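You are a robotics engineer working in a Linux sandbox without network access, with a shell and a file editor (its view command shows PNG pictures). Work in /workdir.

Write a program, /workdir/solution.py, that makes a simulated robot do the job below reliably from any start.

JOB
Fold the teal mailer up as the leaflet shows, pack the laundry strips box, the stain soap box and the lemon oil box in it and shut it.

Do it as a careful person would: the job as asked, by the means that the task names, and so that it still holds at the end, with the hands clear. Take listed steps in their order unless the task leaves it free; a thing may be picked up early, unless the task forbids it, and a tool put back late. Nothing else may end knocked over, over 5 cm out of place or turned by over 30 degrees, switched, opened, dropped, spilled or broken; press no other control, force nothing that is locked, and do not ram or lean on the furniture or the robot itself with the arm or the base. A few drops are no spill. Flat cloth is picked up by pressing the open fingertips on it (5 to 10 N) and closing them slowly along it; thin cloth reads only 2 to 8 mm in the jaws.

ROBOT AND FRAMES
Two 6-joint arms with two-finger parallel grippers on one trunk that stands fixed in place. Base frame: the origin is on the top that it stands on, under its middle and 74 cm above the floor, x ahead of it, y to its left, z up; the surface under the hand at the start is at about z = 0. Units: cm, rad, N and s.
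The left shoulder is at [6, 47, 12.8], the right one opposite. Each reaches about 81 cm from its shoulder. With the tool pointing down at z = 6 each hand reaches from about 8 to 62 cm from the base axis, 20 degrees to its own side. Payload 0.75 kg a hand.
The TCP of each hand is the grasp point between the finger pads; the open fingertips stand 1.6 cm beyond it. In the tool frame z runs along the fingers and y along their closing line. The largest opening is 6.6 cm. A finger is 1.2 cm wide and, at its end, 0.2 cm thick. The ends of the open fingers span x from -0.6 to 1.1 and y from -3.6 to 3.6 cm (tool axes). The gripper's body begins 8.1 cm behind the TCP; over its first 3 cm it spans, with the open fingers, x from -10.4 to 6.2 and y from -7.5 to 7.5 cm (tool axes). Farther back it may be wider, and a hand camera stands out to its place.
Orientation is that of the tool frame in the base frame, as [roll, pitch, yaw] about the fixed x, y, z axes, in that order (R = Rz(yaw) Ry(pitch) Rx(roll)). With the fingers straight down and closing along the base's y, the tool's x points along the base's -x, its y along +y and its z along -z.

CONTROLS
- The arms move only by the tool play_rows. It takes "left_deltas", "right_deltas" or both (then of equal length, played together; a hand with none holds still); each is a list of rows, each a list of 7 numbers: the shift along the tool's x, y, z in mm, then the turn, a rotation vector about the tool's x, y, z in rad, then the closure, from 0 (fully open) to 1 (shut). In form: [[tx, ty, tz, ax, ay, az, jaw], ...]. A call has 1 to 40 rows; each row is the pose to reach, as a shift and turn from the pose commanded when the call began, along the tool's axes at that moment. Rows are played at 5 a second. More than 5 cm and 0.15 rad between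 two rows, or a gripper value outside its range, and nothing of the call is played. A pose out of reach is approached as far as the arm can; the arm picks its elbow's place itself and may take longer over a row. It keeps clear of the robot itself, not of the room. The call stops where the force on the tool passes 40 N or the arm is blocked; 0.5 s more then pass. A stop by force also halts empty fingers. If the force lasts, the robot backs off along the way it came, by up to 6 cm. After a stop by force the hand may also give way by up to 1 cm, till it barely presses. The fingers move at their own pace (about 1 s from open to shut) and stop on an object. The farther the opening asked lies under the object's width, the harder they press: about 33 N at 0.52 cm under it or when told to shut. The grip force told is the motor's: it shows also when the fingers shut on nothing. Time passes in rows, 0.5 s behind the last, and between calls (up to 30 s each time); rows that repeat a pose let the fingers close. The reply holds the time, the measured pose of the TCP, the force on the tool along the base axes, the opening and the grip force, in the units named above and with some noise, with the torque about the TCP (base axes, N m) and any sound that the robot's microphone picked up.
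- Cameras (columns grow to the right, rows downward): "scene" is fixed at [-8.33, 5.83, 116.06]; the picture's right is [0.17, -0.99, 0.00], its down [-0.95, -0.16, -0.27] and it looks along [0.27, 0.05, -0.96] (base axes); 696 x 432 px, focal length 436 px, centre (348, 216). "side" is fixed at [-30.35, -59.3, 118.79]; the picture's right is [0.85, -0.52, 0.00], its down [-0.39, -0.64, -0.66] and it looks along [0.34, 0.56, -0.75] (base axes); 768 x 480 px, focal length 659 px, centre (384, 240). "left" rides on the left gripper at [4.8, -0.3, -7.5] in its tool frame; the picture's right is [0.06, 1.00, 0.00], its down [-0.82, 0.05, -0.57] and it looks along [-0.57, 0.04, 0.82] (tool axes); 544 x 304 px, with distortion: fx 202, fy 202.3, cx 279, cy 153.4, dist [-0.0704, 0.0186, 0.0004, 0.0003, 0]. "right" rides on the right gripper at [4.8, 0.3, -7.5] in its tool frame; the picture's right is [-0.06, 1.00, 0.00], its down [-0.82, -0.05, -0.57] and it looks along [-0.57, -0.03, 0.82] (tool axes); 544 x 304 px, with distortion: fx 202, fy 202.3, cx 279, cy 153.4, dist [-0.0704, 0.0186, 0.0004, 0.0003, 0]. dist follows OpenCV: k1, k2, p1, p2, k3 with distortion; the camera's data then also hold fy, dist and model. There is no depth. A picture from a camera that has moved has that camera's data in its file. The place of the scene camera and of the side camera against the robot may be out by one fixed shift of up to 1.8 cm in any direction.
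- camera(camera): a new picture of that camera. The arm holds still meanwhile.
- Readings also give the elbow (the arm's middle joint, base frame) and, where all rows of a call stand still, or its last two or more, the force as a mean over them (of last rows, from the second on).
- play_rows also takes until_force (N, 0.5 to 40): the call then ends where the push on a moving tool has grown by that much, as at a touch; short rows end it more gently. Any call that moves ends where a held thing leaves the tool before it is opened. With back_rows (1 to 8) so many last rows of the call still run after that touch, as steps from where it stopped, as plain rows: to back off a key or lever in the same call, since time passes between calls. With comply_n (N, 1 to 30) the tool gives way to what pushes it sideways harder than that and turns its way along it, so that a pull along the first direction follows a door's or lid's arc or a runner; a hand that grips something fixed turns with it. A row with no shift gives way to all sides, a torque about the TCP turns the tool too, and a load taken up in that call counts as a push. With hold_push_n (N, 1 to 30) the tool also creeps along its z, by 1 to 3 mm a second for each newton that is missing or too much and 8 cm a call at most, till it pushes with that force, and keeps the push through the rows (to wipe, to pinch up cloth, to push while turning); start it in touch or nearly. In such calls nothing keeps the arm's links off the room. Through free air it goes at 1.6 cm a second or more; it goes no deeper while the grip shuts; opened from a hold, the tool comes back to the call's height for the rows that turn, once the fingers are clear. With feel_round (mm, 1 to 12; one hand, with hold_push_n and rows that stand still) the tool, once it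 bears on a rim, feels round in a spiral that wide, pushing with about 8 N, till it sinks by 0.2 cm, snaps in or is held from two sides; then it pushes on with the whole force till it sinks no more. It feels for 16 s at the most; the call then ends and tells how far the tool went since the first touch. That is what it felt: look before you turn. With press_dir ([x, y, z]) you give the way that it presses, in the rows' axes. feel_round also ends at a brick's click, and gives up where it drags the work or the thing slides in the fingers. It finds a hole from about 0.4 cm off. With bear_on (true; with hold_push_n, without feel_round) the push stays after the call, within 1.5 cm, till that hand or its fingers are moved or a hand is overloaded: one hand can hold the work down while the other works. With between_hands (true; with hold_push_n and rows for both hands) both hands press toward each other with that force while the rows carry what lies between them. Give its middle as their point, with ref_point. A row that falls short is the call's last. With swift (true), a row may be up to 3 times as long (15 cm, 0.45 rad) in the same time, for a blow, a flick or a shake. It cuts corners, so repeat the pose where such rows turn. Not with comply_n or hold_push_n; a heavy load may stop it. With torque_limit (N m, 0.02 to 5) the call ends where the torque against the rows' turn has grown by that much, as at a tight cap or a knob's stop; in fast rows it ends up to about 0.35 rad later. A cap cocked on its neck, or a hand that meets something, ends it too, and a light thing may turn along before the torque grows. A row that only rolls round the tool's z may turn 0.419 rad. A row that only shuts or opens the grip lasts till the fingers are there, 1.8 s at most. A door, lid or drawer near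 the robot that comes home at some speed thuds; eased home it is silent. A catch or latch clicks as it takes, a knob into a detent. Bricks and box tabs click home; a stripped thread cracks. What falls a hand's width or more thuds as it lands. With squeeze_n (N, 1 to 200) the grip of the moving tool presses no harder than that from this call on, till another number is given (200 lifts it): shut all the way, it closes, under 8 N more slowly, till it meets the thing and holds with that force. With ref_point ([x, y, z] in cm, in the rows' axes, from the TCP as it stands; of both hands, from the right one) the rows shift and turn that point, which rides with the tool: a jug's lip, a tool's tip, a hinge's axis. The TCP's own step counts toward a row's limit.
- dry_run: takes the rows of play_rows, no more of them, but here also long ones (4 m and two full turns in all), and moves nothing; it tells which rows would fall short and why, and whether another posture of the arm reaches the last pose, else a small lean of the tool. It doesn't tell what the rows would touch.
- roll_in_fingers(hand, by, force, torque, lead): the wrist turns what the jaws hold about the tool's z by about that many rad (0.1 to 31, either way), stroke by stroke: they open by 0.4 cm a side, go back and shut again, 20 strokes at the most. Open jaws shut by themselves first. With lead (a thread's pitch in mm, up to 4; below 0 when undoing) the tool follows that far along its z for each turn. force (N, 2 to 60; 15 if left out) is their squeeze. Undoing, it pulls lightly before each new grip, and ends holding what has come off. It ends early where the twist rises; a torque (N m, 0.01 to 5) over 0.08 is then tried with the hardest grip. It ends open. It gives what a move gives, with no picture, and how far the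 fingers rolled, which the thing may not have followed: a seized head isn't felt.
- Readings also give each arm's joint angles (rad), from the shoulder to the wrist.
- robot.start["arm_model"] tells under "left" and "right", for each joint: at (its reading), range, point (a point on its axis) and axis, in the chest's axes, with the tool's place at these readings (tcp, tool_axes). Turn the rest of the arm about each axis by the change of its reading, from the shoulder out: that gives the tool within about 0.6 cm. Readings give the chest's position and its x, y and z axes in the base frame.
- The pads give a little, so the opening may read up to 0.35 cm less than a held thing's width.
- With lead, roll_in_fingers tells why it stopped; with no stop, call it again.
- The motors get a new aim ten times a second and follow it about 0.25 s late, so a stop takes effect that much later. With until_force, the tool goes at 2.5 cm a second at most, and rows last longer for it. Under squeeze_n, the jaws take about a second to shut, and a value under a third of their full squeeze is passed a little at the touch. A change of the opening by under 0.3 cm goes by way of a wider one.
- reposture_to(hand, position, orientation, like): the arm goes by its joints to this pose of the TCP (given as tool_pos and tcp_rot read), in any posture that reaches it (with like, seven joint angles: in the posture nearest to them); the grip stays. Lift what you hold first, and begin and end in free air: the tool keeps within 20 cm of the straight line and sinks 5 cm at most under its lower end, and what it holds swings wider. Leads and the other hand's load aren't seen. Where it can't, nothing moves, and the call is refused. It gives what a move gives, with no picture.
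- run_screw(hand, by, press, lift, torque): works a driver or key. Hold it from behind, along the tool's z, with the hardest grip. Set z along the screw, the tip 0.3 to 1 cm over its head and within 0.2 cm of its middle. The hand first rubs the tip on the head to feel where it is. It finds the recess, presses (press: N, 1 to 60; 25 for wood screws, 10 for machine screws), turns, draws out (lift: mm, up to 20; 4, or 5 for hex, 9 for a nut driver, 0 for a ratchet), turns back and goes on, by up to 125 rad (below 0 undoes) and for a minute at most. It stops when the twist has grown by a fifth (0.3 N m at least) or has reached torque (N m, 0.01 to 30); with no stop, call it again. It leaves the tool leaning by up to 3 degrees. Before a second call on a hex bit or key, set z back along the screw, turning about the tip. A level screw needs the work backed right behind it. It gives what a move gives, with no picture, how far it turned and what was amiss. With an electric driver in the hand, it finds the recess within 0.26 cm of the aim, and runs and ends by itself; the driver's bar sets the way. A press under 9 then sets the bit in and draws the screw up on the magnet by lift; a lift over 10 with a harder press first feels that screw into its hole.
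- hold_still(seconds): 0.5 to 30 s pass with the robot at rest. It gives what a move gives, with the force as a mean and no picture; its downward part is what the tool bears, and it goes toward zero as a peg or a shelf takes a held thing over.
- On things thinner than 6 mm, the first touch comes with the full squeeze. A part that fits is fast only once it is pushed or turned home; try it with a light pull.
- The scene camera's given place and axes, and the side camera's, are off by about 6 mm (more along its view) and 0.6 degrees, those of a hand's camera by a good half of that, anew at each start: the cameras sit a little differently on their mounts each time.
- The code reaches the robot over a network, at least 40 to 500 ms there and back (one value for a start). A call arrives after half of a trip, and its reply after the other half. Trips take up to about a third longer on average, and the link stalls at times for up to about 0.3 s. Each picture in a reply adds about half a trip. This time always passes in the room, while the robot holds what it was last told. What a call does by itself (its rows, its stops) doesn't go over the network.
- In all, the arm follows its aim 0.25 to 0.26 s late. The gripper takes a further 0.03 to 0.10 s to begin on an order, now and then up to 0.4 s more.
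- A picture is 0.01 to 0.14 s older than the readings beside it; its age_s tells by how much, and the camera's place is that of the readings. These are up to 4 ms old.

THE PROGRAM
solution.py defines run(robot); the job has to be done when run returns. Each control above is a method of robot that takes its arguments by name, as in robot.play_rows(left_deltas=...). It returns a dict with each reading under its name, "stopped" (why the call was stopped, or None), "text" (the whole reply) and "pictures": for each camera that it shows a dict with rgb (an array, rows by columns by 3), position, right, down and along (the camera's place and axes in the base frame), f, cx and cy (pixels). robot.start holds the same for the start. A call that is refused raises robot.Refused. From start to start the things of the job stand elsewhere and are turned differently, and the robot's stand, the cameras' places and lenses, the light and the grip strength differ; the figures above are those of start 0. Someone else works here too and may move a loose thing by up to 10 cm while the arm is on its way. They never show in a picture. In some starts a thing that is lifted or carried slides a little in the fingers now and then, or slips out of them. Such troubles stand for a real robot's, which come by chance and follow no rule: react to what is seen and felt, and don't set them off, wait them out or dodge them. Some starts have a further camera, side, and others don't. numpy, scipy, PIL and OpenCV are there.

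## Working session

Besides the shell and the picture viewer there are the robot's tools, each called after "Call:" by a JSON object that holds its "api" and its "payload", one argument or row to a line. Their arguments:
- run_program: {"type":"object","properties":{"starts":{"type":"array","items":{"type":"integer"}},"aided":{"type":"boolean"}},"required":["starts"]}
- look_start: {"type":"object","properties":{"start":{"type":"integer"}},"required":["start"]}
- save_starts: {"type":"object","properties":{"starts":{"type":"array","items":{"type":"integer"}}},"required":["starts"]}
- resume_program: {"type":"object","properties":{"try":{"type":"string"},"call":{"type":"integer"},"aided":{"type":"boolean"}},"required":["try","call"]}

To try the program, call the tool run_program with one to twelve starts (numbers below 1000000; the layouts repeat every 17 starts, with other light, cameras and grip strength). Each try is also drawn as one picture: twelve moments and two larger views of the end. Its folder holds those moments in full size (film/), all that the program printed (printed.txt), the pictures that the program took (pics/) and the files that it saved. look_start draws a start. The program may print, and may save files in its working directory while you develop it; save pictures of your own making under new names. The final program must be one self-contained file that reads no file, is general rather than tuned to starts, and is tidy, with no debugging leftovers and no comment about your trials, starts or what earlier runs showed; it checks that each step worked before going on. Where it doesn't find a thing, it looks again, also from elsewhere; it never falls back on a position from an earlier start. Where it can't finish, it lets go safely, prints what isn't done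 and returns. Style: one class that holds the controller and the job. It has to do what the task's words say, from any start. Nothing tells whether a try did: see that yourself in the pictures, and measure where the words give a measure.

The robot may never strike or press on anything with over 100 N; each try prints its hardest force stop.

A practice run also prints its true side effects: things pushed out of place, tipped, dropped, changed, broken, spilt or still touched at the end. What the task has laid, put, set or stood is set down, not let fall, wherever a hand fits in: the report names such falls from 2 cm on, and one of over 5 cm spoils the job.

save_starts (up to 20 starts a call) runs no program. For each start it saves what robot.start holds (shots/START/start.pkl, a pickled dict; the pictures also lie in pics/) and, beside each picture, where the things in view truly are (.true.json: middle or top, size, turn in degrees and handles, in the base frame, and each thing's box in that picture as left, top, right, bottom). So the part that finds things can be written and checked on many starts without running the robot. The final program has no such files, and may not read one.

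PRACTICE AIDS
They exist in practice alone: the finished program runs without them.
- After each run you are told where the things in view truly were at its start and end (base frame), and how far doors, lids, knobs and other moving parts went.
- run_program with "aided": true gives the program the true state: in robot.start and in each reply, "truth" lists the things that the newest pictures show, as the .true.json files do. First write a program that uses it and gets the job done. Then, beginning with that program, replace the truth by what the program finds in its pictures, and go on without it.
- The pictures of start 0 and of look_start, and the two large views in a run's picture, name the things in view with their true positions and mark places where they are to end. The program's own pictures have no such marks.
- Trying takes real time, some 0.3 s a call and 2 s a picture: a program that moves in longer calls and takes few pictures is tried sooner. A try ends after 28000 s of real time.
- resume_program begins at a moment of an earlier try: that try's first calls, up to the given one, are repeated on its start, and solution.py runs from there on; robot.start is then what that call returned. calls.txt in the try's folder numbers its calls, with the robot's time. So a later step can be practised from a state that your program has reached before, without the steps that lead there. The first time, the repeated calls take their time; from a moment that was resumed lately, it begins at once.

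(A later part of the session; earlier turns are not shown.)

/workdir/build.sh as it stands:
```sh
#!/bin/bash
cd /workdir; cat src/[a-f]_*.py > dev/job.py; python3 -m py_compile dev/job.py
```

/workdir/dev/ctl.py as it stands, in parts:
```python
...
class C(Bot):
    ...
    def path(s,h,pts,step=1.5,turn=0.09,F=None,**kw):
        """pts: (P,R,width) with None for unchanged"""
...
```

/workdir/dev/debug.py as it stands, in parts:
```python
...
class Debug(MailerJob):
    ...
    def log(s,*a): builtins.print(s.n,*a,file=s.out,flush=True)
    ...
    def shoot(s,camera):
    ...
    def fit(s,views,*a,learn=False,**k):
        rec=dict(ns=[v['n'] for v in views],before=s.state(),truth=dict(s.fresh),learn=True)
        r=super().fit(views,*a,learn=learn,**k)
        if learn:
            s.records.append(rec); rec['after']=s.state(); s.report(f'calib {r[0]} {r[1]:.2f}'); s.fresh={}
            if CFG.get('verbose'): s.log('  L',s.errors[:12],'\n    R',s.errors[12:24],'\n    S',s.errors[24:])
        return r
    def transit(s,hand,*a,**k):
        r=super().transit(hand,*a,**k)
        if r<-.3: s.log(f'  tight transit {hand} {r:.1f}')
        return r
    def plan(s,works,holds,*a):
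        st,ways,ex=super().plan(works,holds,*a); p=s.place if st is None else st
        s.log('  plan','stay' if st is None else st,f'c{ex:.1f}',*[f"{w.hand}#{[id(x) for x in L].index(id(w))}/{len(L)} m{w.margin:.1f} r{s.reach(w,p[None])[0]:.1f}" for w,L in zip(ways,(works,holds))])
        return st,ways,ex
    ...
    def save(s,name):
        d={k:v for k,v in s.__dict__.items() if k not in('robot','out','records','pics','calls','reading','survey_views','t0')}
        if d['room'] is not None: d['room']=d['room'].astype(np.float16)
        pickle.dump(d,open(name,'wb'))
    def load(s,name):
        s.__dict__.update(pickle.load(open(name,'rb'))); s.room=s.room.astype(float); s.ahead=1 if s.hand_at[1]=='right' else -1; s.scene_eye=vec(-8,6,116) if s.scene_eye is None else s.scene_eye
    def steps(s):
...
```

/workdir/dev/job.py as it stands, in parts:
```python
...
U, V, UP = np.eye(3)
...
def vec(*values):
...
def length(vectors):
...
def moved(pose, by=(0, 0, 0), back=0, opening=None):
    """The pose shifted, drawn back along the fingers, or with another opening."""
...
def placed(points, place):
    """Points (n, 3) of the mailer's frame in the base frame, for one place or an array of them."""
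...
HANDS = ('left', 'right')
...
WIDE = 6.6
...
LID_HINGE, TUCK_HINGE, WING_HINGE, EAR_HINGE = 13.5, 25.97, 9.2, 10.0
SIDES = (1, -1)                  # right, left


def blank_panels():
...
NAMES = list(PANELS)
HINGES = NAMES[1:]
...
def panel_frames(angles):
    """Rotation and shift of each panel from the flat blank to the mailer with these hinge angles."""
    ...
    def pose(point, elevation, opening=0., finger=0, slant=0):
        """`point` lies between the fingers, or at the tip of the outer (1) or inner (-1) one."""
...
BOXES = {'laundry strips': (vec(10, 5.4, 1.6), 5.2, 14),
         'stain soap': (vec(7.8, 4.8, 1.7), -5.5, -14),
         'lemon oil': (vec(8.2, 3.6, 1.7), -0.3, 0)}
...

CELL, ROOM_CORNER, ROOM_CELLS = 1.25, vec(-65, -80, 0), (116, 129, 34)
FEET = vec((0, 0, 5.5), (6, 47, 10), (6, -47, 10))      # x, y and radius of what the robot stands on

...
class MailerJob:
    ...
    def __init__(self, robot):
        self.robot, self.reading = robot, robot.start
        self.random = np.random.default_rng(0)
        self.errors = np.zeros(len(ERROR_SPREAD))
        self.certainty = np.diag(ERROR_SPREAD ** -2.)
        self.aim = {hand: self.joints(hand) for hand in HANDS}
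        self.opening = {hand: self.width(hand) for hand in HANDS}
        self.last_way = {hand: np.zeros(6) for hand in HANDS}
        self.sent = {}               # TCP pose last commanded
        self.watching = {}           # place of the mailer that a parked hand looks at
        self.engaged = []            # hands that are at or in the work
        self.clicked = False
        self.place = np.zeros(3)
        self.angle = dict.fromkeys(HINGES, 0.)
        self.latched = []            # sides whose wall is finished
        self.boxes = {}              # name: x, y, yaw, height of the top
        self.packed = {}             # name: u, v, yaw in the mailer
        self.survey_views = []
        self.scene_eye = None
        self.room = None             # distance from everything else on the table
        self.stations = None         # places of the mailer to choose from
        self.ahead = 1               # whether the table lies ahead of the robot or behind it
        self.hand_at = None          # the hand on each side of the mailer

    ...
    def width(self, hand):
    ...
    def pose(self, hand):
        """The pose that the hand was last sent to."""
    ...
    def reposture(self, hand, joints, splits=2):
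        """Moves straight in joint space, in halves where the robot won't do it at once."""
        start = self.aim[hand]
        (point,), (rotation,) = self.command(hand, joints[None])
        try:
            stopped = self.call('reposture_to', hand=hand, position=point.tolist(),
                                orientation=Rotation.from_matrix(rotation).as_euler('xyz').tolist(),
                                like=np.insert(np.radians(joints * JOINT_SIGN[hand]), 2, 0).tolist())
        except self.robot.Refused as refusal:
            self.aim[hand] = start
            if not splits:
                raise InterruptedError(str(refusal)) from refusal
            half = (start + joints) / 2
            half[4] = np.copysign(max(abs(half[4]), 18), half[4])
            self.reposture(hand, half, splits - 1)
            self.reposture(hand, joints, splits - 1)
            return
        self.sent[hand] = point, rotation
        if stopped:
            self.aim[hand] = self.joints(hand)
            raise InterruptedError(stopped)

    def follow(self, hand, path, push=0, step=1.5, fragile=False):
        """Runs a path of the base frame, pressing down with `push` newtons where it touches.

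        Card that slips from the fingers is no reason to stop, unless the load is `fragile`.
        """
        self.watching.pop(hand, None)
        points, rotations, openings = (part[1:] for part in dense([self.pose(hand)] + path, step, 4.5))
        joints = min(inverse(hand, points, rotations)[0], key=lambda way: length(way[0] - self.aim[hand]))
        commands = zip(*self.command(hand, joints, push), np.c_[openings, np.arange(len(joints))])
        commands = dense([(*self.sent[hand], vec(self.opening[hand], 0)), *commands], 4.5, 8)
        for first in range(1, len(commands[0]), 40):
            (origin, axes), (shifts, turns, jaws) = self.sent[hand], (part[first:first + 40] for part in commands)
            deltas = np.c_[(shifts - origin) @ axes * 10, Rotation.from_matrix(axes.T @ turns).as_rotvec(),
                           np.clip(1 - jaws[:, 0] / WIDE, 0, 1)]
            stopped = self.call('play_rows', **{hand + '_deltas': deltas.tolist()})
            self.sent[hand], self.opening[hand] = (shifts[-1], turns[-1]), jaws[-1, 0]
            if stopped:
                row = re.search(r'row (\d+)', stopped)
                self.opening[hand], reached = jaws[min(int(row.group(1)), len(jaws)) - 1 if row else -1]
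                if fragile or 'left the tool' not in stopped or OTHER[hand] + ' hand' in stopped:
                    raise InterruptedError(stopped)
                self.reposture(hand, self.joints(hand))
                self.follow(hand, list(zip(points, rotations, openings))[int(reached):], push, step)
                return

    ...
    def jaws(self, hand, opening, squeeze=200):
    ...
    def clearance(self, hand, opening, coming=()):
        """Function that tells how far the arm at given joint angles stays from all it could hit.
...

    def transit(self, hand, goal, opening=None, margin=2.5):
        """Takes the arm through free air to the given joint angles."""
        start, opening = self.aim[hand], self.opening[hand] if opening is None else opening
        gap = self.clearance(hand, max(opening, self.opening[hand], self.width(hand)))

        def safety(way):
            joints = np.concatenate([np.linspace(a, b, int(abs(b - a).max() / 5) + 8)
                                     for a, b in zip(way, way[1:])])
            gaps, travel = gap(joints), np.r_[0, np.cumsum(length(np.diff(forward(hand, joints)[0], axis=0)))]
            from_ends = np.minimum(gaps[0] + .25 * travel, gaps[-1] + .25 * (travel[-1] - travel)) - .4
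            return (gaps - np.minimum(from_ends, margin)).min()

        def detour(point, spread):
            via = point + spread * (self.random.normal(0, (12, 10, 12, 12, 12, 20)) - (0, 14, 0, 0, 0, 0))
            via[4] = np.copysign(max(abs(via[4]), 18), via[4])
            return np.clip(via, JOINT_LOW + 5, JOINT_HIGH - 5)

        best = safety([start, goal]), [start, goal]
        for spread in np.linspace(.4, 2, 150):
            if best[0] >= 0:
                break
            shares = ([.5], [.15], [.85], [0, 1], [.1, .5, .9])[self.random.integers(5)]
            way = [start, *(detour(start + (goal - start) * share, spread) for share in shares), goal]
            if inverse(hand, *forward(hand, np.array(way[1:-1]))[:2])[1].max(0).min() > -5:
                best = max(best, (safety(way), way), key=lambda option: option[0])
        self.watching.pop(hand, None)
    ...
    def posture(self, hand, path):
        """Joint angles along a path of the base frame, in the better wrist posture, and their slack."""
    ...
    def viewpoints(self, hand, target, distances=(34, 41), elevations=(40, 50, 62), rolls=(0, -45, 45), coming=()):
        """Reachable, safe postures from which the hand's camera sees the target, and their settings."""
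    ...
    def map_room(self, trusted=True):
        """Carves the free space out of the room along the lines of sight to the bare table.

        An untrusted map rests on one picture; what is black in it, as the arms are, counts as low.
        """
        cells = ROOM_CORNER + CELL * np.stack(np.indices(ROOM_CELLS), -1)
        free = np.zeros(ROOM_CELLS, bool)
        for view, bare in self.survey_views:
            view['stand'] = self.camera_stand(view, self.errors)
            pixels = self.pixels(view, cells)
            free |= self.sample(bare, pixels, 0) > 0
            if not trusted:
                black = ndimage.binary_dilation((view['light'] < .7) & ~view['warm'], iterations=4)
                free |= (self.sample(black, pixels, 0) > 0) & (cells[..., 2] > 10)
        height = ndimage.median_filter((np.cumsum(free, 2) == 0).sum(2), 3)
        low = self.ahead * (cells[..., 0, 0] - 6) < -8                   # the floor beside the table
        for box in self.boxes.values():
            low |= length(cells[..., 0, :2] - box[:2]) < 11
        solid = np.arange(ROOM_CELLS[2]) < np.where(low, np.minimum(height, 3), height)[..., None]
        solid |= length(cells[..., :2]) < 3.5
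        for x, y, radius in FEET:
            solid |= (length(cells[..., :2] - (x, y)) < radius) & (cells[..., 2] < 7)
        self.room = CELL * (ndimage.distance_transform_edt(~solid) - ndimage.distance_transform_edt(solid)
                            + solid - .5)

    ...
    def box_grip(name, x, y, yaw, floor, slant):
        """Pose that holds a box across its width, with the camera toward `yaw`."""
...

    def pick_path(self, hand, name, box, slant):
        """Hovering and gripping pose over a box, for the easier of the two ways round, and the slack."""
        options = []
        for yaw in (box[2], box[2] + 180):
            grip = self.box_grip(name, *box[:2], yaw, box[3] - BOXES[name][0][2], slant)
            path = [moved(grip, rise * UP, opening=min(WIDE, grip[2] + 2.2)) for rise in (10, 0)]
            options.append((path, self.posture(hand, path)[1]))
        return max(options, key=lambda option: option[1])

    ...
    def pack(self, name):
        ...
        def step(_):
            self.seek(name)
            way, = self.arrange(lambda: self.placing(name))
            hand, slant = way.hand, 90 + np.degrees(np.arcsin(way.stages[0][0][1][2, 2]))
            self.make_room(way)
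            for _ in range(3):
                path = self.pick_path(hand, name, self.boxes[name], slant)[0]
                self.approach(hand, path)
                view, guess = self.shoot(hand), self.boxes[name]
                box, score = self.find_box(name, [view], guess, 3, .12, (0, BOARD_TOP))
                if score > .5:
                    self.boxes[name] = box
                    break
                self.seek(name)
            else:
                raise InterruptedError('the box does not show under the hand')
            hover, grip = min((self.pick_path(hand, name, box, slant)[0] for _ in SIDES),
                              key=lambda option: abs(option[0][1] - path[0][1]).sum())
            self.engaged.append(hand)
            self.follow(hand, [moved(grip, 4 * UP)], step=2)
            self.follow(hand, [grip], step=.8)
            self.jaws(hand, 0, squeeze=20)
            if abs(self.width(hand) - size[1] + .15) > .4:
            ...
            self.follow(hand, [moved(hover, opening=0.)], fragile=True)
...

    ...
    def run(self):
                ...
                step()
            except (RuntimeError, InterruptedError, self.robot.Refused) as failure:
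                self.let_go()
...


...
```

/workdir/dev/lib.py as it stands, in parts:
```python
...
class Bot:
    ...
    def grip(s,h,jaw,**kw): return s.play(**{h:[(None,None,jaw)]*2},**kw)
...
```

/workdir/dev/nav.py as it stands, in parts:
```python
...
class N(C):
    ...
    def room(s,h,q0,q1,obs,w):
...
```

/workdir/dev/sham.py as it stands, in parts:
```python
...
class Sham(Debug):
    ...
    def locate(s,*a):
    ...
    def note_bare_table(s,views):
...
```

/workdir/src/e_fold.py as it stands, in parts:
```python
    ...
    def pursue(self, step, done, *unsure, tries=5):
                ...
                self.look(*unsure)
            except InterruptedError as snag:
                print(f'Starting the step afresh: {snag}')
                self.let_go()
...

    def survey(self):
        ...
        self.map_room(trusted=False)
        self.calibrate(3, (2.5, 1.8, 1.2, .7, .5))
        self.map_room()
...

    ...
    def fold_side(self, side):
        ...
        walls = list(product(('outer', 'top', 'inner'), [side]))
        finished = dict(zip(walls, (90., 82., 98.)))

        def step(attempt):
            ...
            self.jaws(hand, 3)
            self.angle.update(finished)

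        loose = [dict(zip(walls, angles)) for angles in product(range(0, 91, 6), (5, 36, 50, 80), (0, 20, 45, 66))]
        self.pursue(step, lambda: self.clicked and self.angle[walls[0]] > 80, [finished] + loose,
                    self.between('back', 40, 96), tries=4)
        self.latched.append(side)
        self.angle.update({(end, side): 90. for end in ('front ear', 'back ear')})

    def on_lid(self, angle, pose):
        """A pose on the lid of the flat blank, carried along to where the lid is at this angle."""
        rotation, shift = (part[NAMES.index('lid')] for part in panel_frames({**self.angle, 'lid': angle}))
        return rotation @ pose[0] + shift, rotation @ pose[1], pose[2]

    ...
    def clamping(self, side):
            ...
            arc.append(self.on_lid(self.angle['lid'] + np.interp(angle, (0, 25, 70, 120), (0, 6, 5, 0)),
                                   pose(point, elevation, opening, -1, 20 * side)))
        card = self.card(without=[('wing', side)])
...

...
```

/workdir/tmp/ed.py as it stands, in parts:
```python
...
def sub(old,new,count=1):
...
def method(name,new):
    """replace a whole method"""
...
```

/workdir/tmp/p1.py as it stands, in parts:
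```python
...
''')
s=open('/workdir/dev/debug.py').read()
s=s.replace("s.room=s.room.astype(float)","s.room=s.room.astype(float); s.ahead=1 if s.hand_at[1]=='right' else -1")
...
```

```bash
cd /workdir; cat dev/replay.py; cat tmp/v.py; ls runs/061_start2/pics | wc -l;  ls runs/061_start2/pics | sed -n '1,4p;100,104p'; du -sh runs; df -h /workdir | tail -1
```

```text
import sys; sys.path.insert(0,'/workdir/dev')
from debug import *
import glob
class Rob:
    class Refused(Exception): pass
def open_run(name):
    d=glob.glob(f'/workdir/runs/{name}*')[0]; R=pickle.load(open(d+'/records.pkl','rb')); recs,pics=R[:2]
    files=[f for f in sorted(glob.glob(d+'/pics/*.png'),key=lambda f:int(os.path.basename(f).split('_')[0])) if not os.path.basename(f).startswith('000')]
    files=files[len(files)-len(pics):]
    for p,f in zip(pics,files): assert f.endswith(p['camera']+'.png'),(f,p['camera']); p['file']=f
    r=Rob(); r.start=pickle.load(open('/workdir/shots/0/start.pkl','rb')); b=Debug(r,'/dev/null'); b.out=sys.stdout
    b.P={p['n']:p for p in pics}; b.recs=recs; b.dir=d; b.calls=R[2] if len(R)>2 else None
    cps=sorted(glob.glob(d+'/cp*.pkl'))
    if cps: b.load(cps[-1])
    return b
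def view(b,n):
    p=b.P[n]; pic=dict(p['picture'],rgb=cv2.imread(p['file'])[...,::-1].copy())
    b.robot.camera=lambda camera: dict(pictures={camera:pic})
    v=MailerJob.shoot(b,p['camera']); v['read']=p['read']; v['n']=n; v['stand']=b.camera_stand(v,b.errors); return v
def restore(b,st): b.place=st['place'].copy(); b.angle=dict(st['angle']); b.errors=st['errors'].copy()
def draw(b,v,scale=1):
    im=v['picture']['rgb'][...,::-1].copy(); im=cv2.resize(im,None,fx=scale,fy=scale,interpolation=cv2.INTER_CUBIC)
    _,_,line,px,_=b.expected_edges(v,panel_frames(b.angle))
    for q,l in zip(px,line): cv2.circle(im,tuple(np.int32(np.clip((q+.5)*scale,-9,9999))),1,(0,255,255) if l else (0,0,255),-1)
    return im
import sys; sys.path.insert(0,'/workdir/dev')
from replay import *
b=open_run(sys.argv[1]); rows=[]
for n in map(int,sys.argv[2:]):
    rec=[r for r in b.recs if r['ns'][-1]==n][0]; restore(b,rec['after']); ims=[]
    for k in rec['ns'][-3:]:
        v=view(b,k)
        if v['camera']=='scene':
            im=draw(b,v,2); c=np.int32(b.pixels(v,placed(vec(0,5,0)[None],b.place))[0]*2); x=int(np.clip(c[0]-220,0,im.shape[1]-440)); y=int(np.clip(c[1]-190,0,im.shape[0]-380)); im=im[y:y+380,x:x+440]
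        else: im=draw(b,v,1.25)
        ims.append(im)
    rows.append(np.hstack(ims))
cv2.imwrite('/workdir/tmp/a.png',np.vstack(rows))
346
226_right.json
226_right.png
227_scene.json
227_scene.png
403_scene.png
404_left.json
404_left.png
405_right.json
405_right.png
1.2G	runs
/dev/vda        252G  2.9G   79G   4% /
```

```bash
cd /workdir; cat > tmp/p.py <<'EOF'
from ed import *
# refusals are snags like any other
sub("""        self.robot, self.reading = robot, robot.start
""","""        self.robot, self.reading = robot, robot.start
        self.snags = InterruptedError, robot.Refused
""")
sub("""        except self.robot.Refused as refusal:
            self.aim[hand] = start
            if not splits:
                raise InterruptedError(str(refusal)) from refusal
""","""        except self.robot.Refused:
            self.aim[hand] = start
            if not splits:
                raise
""")
sub("except InterruptedError as snag:\n                    print(f'The {hand}","except self.snags as snag:\n                    print(f'The {hand}")
sub("except InterruptedError as snag:\n                print(f'Looking again","except self.snags as snag:\n                print(f'Looking again")
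sub("except InterruptedError as snag:\n                print(f'Starting","except self.snags as snag:\n                print(f'Starting")
sub("except (RuntimeError, InterruptedError, self.robot.Refused) as failure","except (RuntimeError, *self.snags) as failure")
sub('''    def transit(self, hand, goal, opening=None, margin=2.5):
        """Takes the arm through free air to the given joint angles."""
        start, opening = self.aim[hand], self.opening[hand] if opening is None else opening
        gap = self.clearance(hand, max(opening, self.opening[hand], self.width(hand)))
''','''    def free_way(self, hand, goal, opening, margin, straight):
        """Postures by which the arm gets to the goal through free air, and by how much it lacks the margin."""
        start, gap = self.aim[hand], self.clearance(hand, opening)
''')
sub("best = safety([start, goal]), [start, goal]","best = safety([start, goal]) if straight else -np.inf, [start, goal]")
sub('''        self.watching.pop(hand, None)
        for joints in best[1][1:]:
            self.reposture(hand, joints)
        if abs(opening - self.opening[hand]) > .05:
            self.jaws(hand, opening)
        return best[0]
''','''        return best[1][1:], -best[0]

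    def transit(self, hand, goal, opening=None, margin=2.5):
        """Takes the arm to the given joint angles, by another way if the robot refuses one."""
        opening = self.opening[hand] if opening is None else opening
        self.watching.pop(hand, None)
        for refusals in range(4):
            widest = max(opening, self.opening[hand], self.width(hand))
            try:
                for joints in self.free_way(hand, goal, widest, margin, not refusals)[0]:
                    self.reposture(hand, joints)
                break
            except self.robot.Refused:
                if refusals == 3:
                    raise
        if abs(opening - self.opening[hand]) > .05:
            self.jaws(hand, opening)
''')
# mast
sub("        solid |= length(cells[..., :2]) < 3.5\n","        solid |= length(cells[..., :2] + MAST_LEAN * np.maximum(cells[..., 2:] - 10, 0)) < 3.5\n")
sub("FEET = vec((0, 0, 5.5)","MAST_LEAN = vec(.36, 0)                                 # the scene camera's mast slants backward\nFEET = vec((0, 0, 5.5)")
sub("(116, 129, 34)","(116, 129, 44)")
# calibration goes on after a snag
method('calibrate','''
    def tour(self, hand, count):
        """Views of the blank from this hand, in postures as unlike as can be, and one with the hand parked."""
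        target, views = placed(vec(0, 4, 0)[None], self.place)[0], []
        joints, _ = self.viewpoints(hand, target, (30, 38), (45, 60, 78), range(-180, 180, 45))
        chosen = [joints[np.argmin(length(joints - self.aim[hand]))]]
        while len(chosen) < count:
            chosen.append(joints[np.argmax(cdist(joints, chosen, w=(4, 2, 2, 1, 2, .3)).min(1))])
        for move in [*(partial(self.transit, hand, posture, WIDE, 4) for posture in sorted(chosen, key=lambda row: row[5])),
                     partial(self.park, hand)]:
            try:
                move()
                views.append(self.shoot(hand))
            except self.snags as snag:
                print(f'Leaving out a view: {snag}')
                self.reposture(hand, self.joints(hand))
        return views + [self.shoot('scene')]

    def calibrate(self, count, reaches):
        """Measures the errors of the arms and cameras on the flat blank, seen from many postures."""
        for _ in range(3):
            views, before = [self.shoot('scene')], (self.errors, self.certainty)
            self.locate(views, 12, 30)
            place = self.place
            for hand in HANDS:
                views += self.tour(hand, count)
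            self.locate(views[-1:], 12, 30)
            if length((self.place - place) * (1, 1, .3)) < 1.5:
                matches, misfit = self.fit(views, reaches, learn=True)
                if matches > 400 and misfit < .8:
                    self.note_bare_table(views)
                    return
            self.errors, self.certainty = before
        raise RuntimeError('the cameras could not be calibrated on the blank')
''')
# finished walls are known
sub("""        if learn:
            firmness[3:, 3:] = self.certainty
""","""        if learn:
            firmness[3:, 3:] = self.certainty
        for hinge in product(FINISHED, self.latched):
            firmness[(3 + HINGES.index(hinge),) * 2] = 1e4
""")
sub("SIDES = (1, -1)                  # right, left\n","SIDES = (1, -1)                  # right, left\nFINISHED = {'outer': 90., 'top': 82.5, 'inner': 97., 'front ear': 90., 'back ear': 90.}    # a latched side\n")
sub("finished = dict(zip(walls, (90., 82., 98.)))","finished = {(name, side): angle for name, angle in FINISHED.items()}")
sub("""        self.angle.update({(end, side): 90. for end in ('front ear', 'back ear')})
""","""        self.angle.update(finished)
""")
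sub("[finished] + loose,","[dict(zip(walls, FINISHED.values()))] + loose,")
# wings: the back wall gives till it is upright
sub('''    def on_lid(self, angle, pose):
        """A pose on the lid of the flat blank, carried along to where the lid is at this angle."""
        rotation, shift = (part[NAMES.index('lid')] for part in panel_frames({**self.angle, 'lid': angle}))
''','''    def on_lid(self, angle, pose, pushed=0.):
        """A pose on the lid of the flat blank, carried along to where the lid is at this angle.

        The back wall has some play, which is taken up as far as the lid is `pushed` forward (0 to 1).
        """
        angles = {**self.angle, 'lid': angle, 'back': pushed * 91 + (1 - pushed) * self.angle['back']}
        rotation, shift = (part[NAMES.index('lid')] for part in panel_frames(angles))
''')
sub("pose(point, elevation, opening, -1, 20 * side)))","pose(point, elevation, opening, -1, 20 * side), np.clip(angle / 15, 0, 1)))")
sub("""            hover, grip = min((self.pick_path(hand, name, box, slant)[0] for _ in SIDES),
                              key=lambda option: abs(option[0][1] - path[0][1]).sum())
""","""            hover, grip = min(self.pick_paths(name, box, slant), key=lambda option: abs(option[0][1] - path[0][1]).sum())
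""")
method('pick_path','''
    def pick_paths(self, name, box, slant):
        """Hovering and gripping pose over a box, both ways round."""
        grips = [self.box_grip(name, *box[:2], box[2] + half, box[3] - BOXES[name][0][2], slant) for half in (0, 180)]
        return [[moved(grip, rise * UP, opening=min(WIDE, grip[2] + 2.2)) for rise in (10, 0)] for grip in grips]

    def pick_path(self, hand, name, box, slant):
        """The easier way round to pick a box, and its slack."""
        return max(((path, self.posture(hand, path)[1]) for path in self.pick_paths(name, box, slant)),
                   key=lambda option: option[1])
''')
EOF
cd tmp && python p.py && cd .. && python - <<'EOF'
s=open('/workdir/dev/debug.py').read()
a=s.index("    def transit(s"); b=s.index("    def plan(s")
s=s[:a]+'''    def free_way(s,hand,*a,**k):
        r=super().free_way(hand,*a,**k)
        if r[1]>.3: s.log(f'  tight transit {hand} {-r[1]:.1f}')
        return r
'''+s[b:]
s=s.replace("'reading','survey_views','t0')","'reading','survey_views','t0','snags')")
s=s.replace("s.room=s.room.astype(float);","s.room=s.room.astype(float); s.room=np.pad(s.room,((0,0),(0,0),(0,ROOM_CELLS[2]-s.room.shape[2])),'edge');")
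open('/workdir/dev/debug.py','w').write(s)
EOF
./build.sh; echo '{}' > dev/cfg.json; (timeout 250 python dev/sham.py 1 > /dev/null 2>&1 &  timeout 250 python dev/sham.py 5 >/dev/null 2>&1; wait); tail -4 tmp/sham1/log.txt tmp/sham5/log.txt | cut -c1-200
```

```text
tail: option used in invalid context -- 4
```

```bash
cd /workdir; for i in 1 5; do tail -n 4 tmp/sham$i/log.txt | cut -c1-200; done; cat dev/sham.py | head -50
```

```text
496   plan stay c1.0 right#4/8 m1.9 r1.2
535 Starting the step afresh: the front wall was not pinched
542 Stopped, since it did not take in 10 tries. Not done: lift the front wall off the table; raise the back wall; raise the front wall; fold in the right back ear; fold in the right front ear; fold in
542 cpu 8
481   plan stay c1.0 left#4/8 m1.9 r1.8
520 Starting the step afresh: the front wall was not pinched
527 Stopped, since it did not take in 10 tries. Not done: lift the front wall off the table; raise the back wall; raise the front wall; fold in the right back ear; fold in the right front ear; fold in
527 cpu 7
"""kinematics-only run of the job: no pictures, every step takes"""
import sys; sys.path.insert(0,'/workdir/dev')
from debug import *
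class Robot:
    class Refused(Exception): pass
    def __init__(s,i):
        s.start=pickle.load(open(f'/workdir/shots/{i}/start.pkl','rb')); s.truth=json.load(open(f'/workdir/shots/{i}/pics/000_scene.true.json'))['things']
        s.l={k:v for k,v in s.start.items() if k!='pictures'}; s.l['truth']=s.truth; s.p={}; s.held=.2; s.low=99
    def camera(s,camera): return dict(pictures=s.start['pictures'],truth=s.truth)
    def set(s,h,p,R,like):
        s.p[h]=p,R; q,sl=inverse(h,(p+1.6*R[:,2])[None],R[None]); like=np.degrees(np.delete(like,2))*JOINT_SIGN[h]; k=np.argmin(length(q[:,0]-like))
        if sl[k,0]<-3 or abs(q[k,0]-like).max()>35: s.job.log('  !! slack',h,sl[k,0].round(),q[k,0].round(),like.round())
        s.l[h+'_joint angles']=np.insert(np.radians(q[k,0]*JOINT_SIGN[h]),2,0)
    def reposture_to(s,hand,position,orientation,like): s.set(hand,vec(*position),Rotation.from_euler('xyz',orientation).as_matrix(),like); return dict(s.l)
    def play_rows(s,squeeze_n=None,**k):
        for h in HANDS:
            if h+'_deltas' in k:
                p,R=s.p[h]; D=np.array(k[h+'_deltas']); d=np.diff(np.r_[np.zeros((1,7)),D],axis=0)
                if length(d[:,:3]).max()>50 or length(d[:,3:6]).max()>.15 and (Rotation.from_rotvec(D[1:,3:6])*Rotation.from_rotvec(D[:-1,3:6]).inv()).magnitude().max(initial=length(D[0,3:6]))>.15: s.job.log('  !! rows too long')
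                for r in D: s.set(h,p+R@r[:3]/10,R@Rotation.from_rotvec(r[3:6]).as_matrix(),s.l[h+'_joint angles'])
                s.l[h+'_grip_width']=max(6.6*(1-r[6]),s.held if squeeze_n==20 or s.l[h+'_grip_width']==s.held else .2); s.l[h+'_gripper_force']=16; s.l['heard']='click' if squeeze_n==8 else None
        return dict(s.l)
class Sham(Debug):
    def track(s,views,unsure=()): s.n+=0
    def shoot(s,camera):
        if s.room is None: return super().shoot(camera)
        s.n+=1; return dict(camera=camera)
    def fit(s,views,*a,learn=False,**k): return (999,.1) if learn else MailerJob.fit(s,views,*a,**k)
    def locate(s,*a):
        if s.room is None: return super().locate(*a)
    def note_bare_table(s,views):
        if s.room is None: super().note_bare_table(views)
    def map_room(s,trusted=True):
        if s.room is None:
            super().map_room(False); cells=ROOM_CORNER+CELL*np.stack(np.indices(ROOM_CELLS),-1); sg=1 if s.place[1]>0 else -1
            solid=((6+sg*(cells[...,0]-6)<-8)|(6+sg*(cells[...,0]-6)>64))&(cells[...,2]<3)
            for t in s.robot.truth:
                if 'mailer' not in t['name']: solid|=(abs((cells-t['centre'])@turn(UP,t['yaw']))[...,:2]<vec(*t['size'][:2])/2+.6).all(-1)&(cells[...,2]<t['foot_top_z'][1]+1)
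            solid|=length(cells[...,:2])<3.5
            for x,y,r in FEET: solid|=(length(cells[...,:2]-(x,y))<r)&(cells[...,2]<7)
            s.room=CELL*(ndimage.distance_transform_edt(~solid)-ndimage.distance_transform_edt(solid)+solid-.5)
    def find_box(s,name,views,centre,span,step,floors):
        if floors[0]==2*MID: return vec(*centre[:2],s.place[2]+90,2),1
        t=s.T[name+' box']; s.robot.held=t['size'][1]-.15; return vec(*t['centre'][:2],t['yaw'],t['foot_top_z'][1]),1
if __name__=='__main__':
    i=int(sys.argv[1]); os.makedirs(f'/workdir/tmp/sham{i}',exist_ok=True); os.chdir(f'/workdir/tmp/sham{i}')
    r=Robot(i); b=r.job=Sham(r)
    if len(sys.argv)>2:
        b.load(sys.argv[2]); CFG['first']=int(sys.argv[2][-6:-4])
        for h in HANDS: b.reposture(h,b.aim[h])
```

```bash
cd /workdir; sed -i "s/s.l\[h+'_gripper_force'\]=16;/s.l[h+'_grip_width']=6.25 if squeeze_n==15 else s.l[h+'_grip_width']; s.l[h+'_gripper_force']=16;/" dev/sham.py; (timeout 250 python dev/sham.py 1 > /dev/null 2>&1 &  timeout 250 python dev/sham.py 5 >/dev/null 2>&1; wait); for i in 1 5; do tail -n 3 tmp/sham$i/log.txt | cut -c1-200; done
```

```text
757   plan stay c1.0 right#6/8 m3.6 r1.1
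774 The mailer is folded, packed and shut.
774 cpu 37
645   plan stay c1.0 left#6/8 m3.6 r1.9
662 The mailer is folded, packed and shut.
662 cpu 25
```

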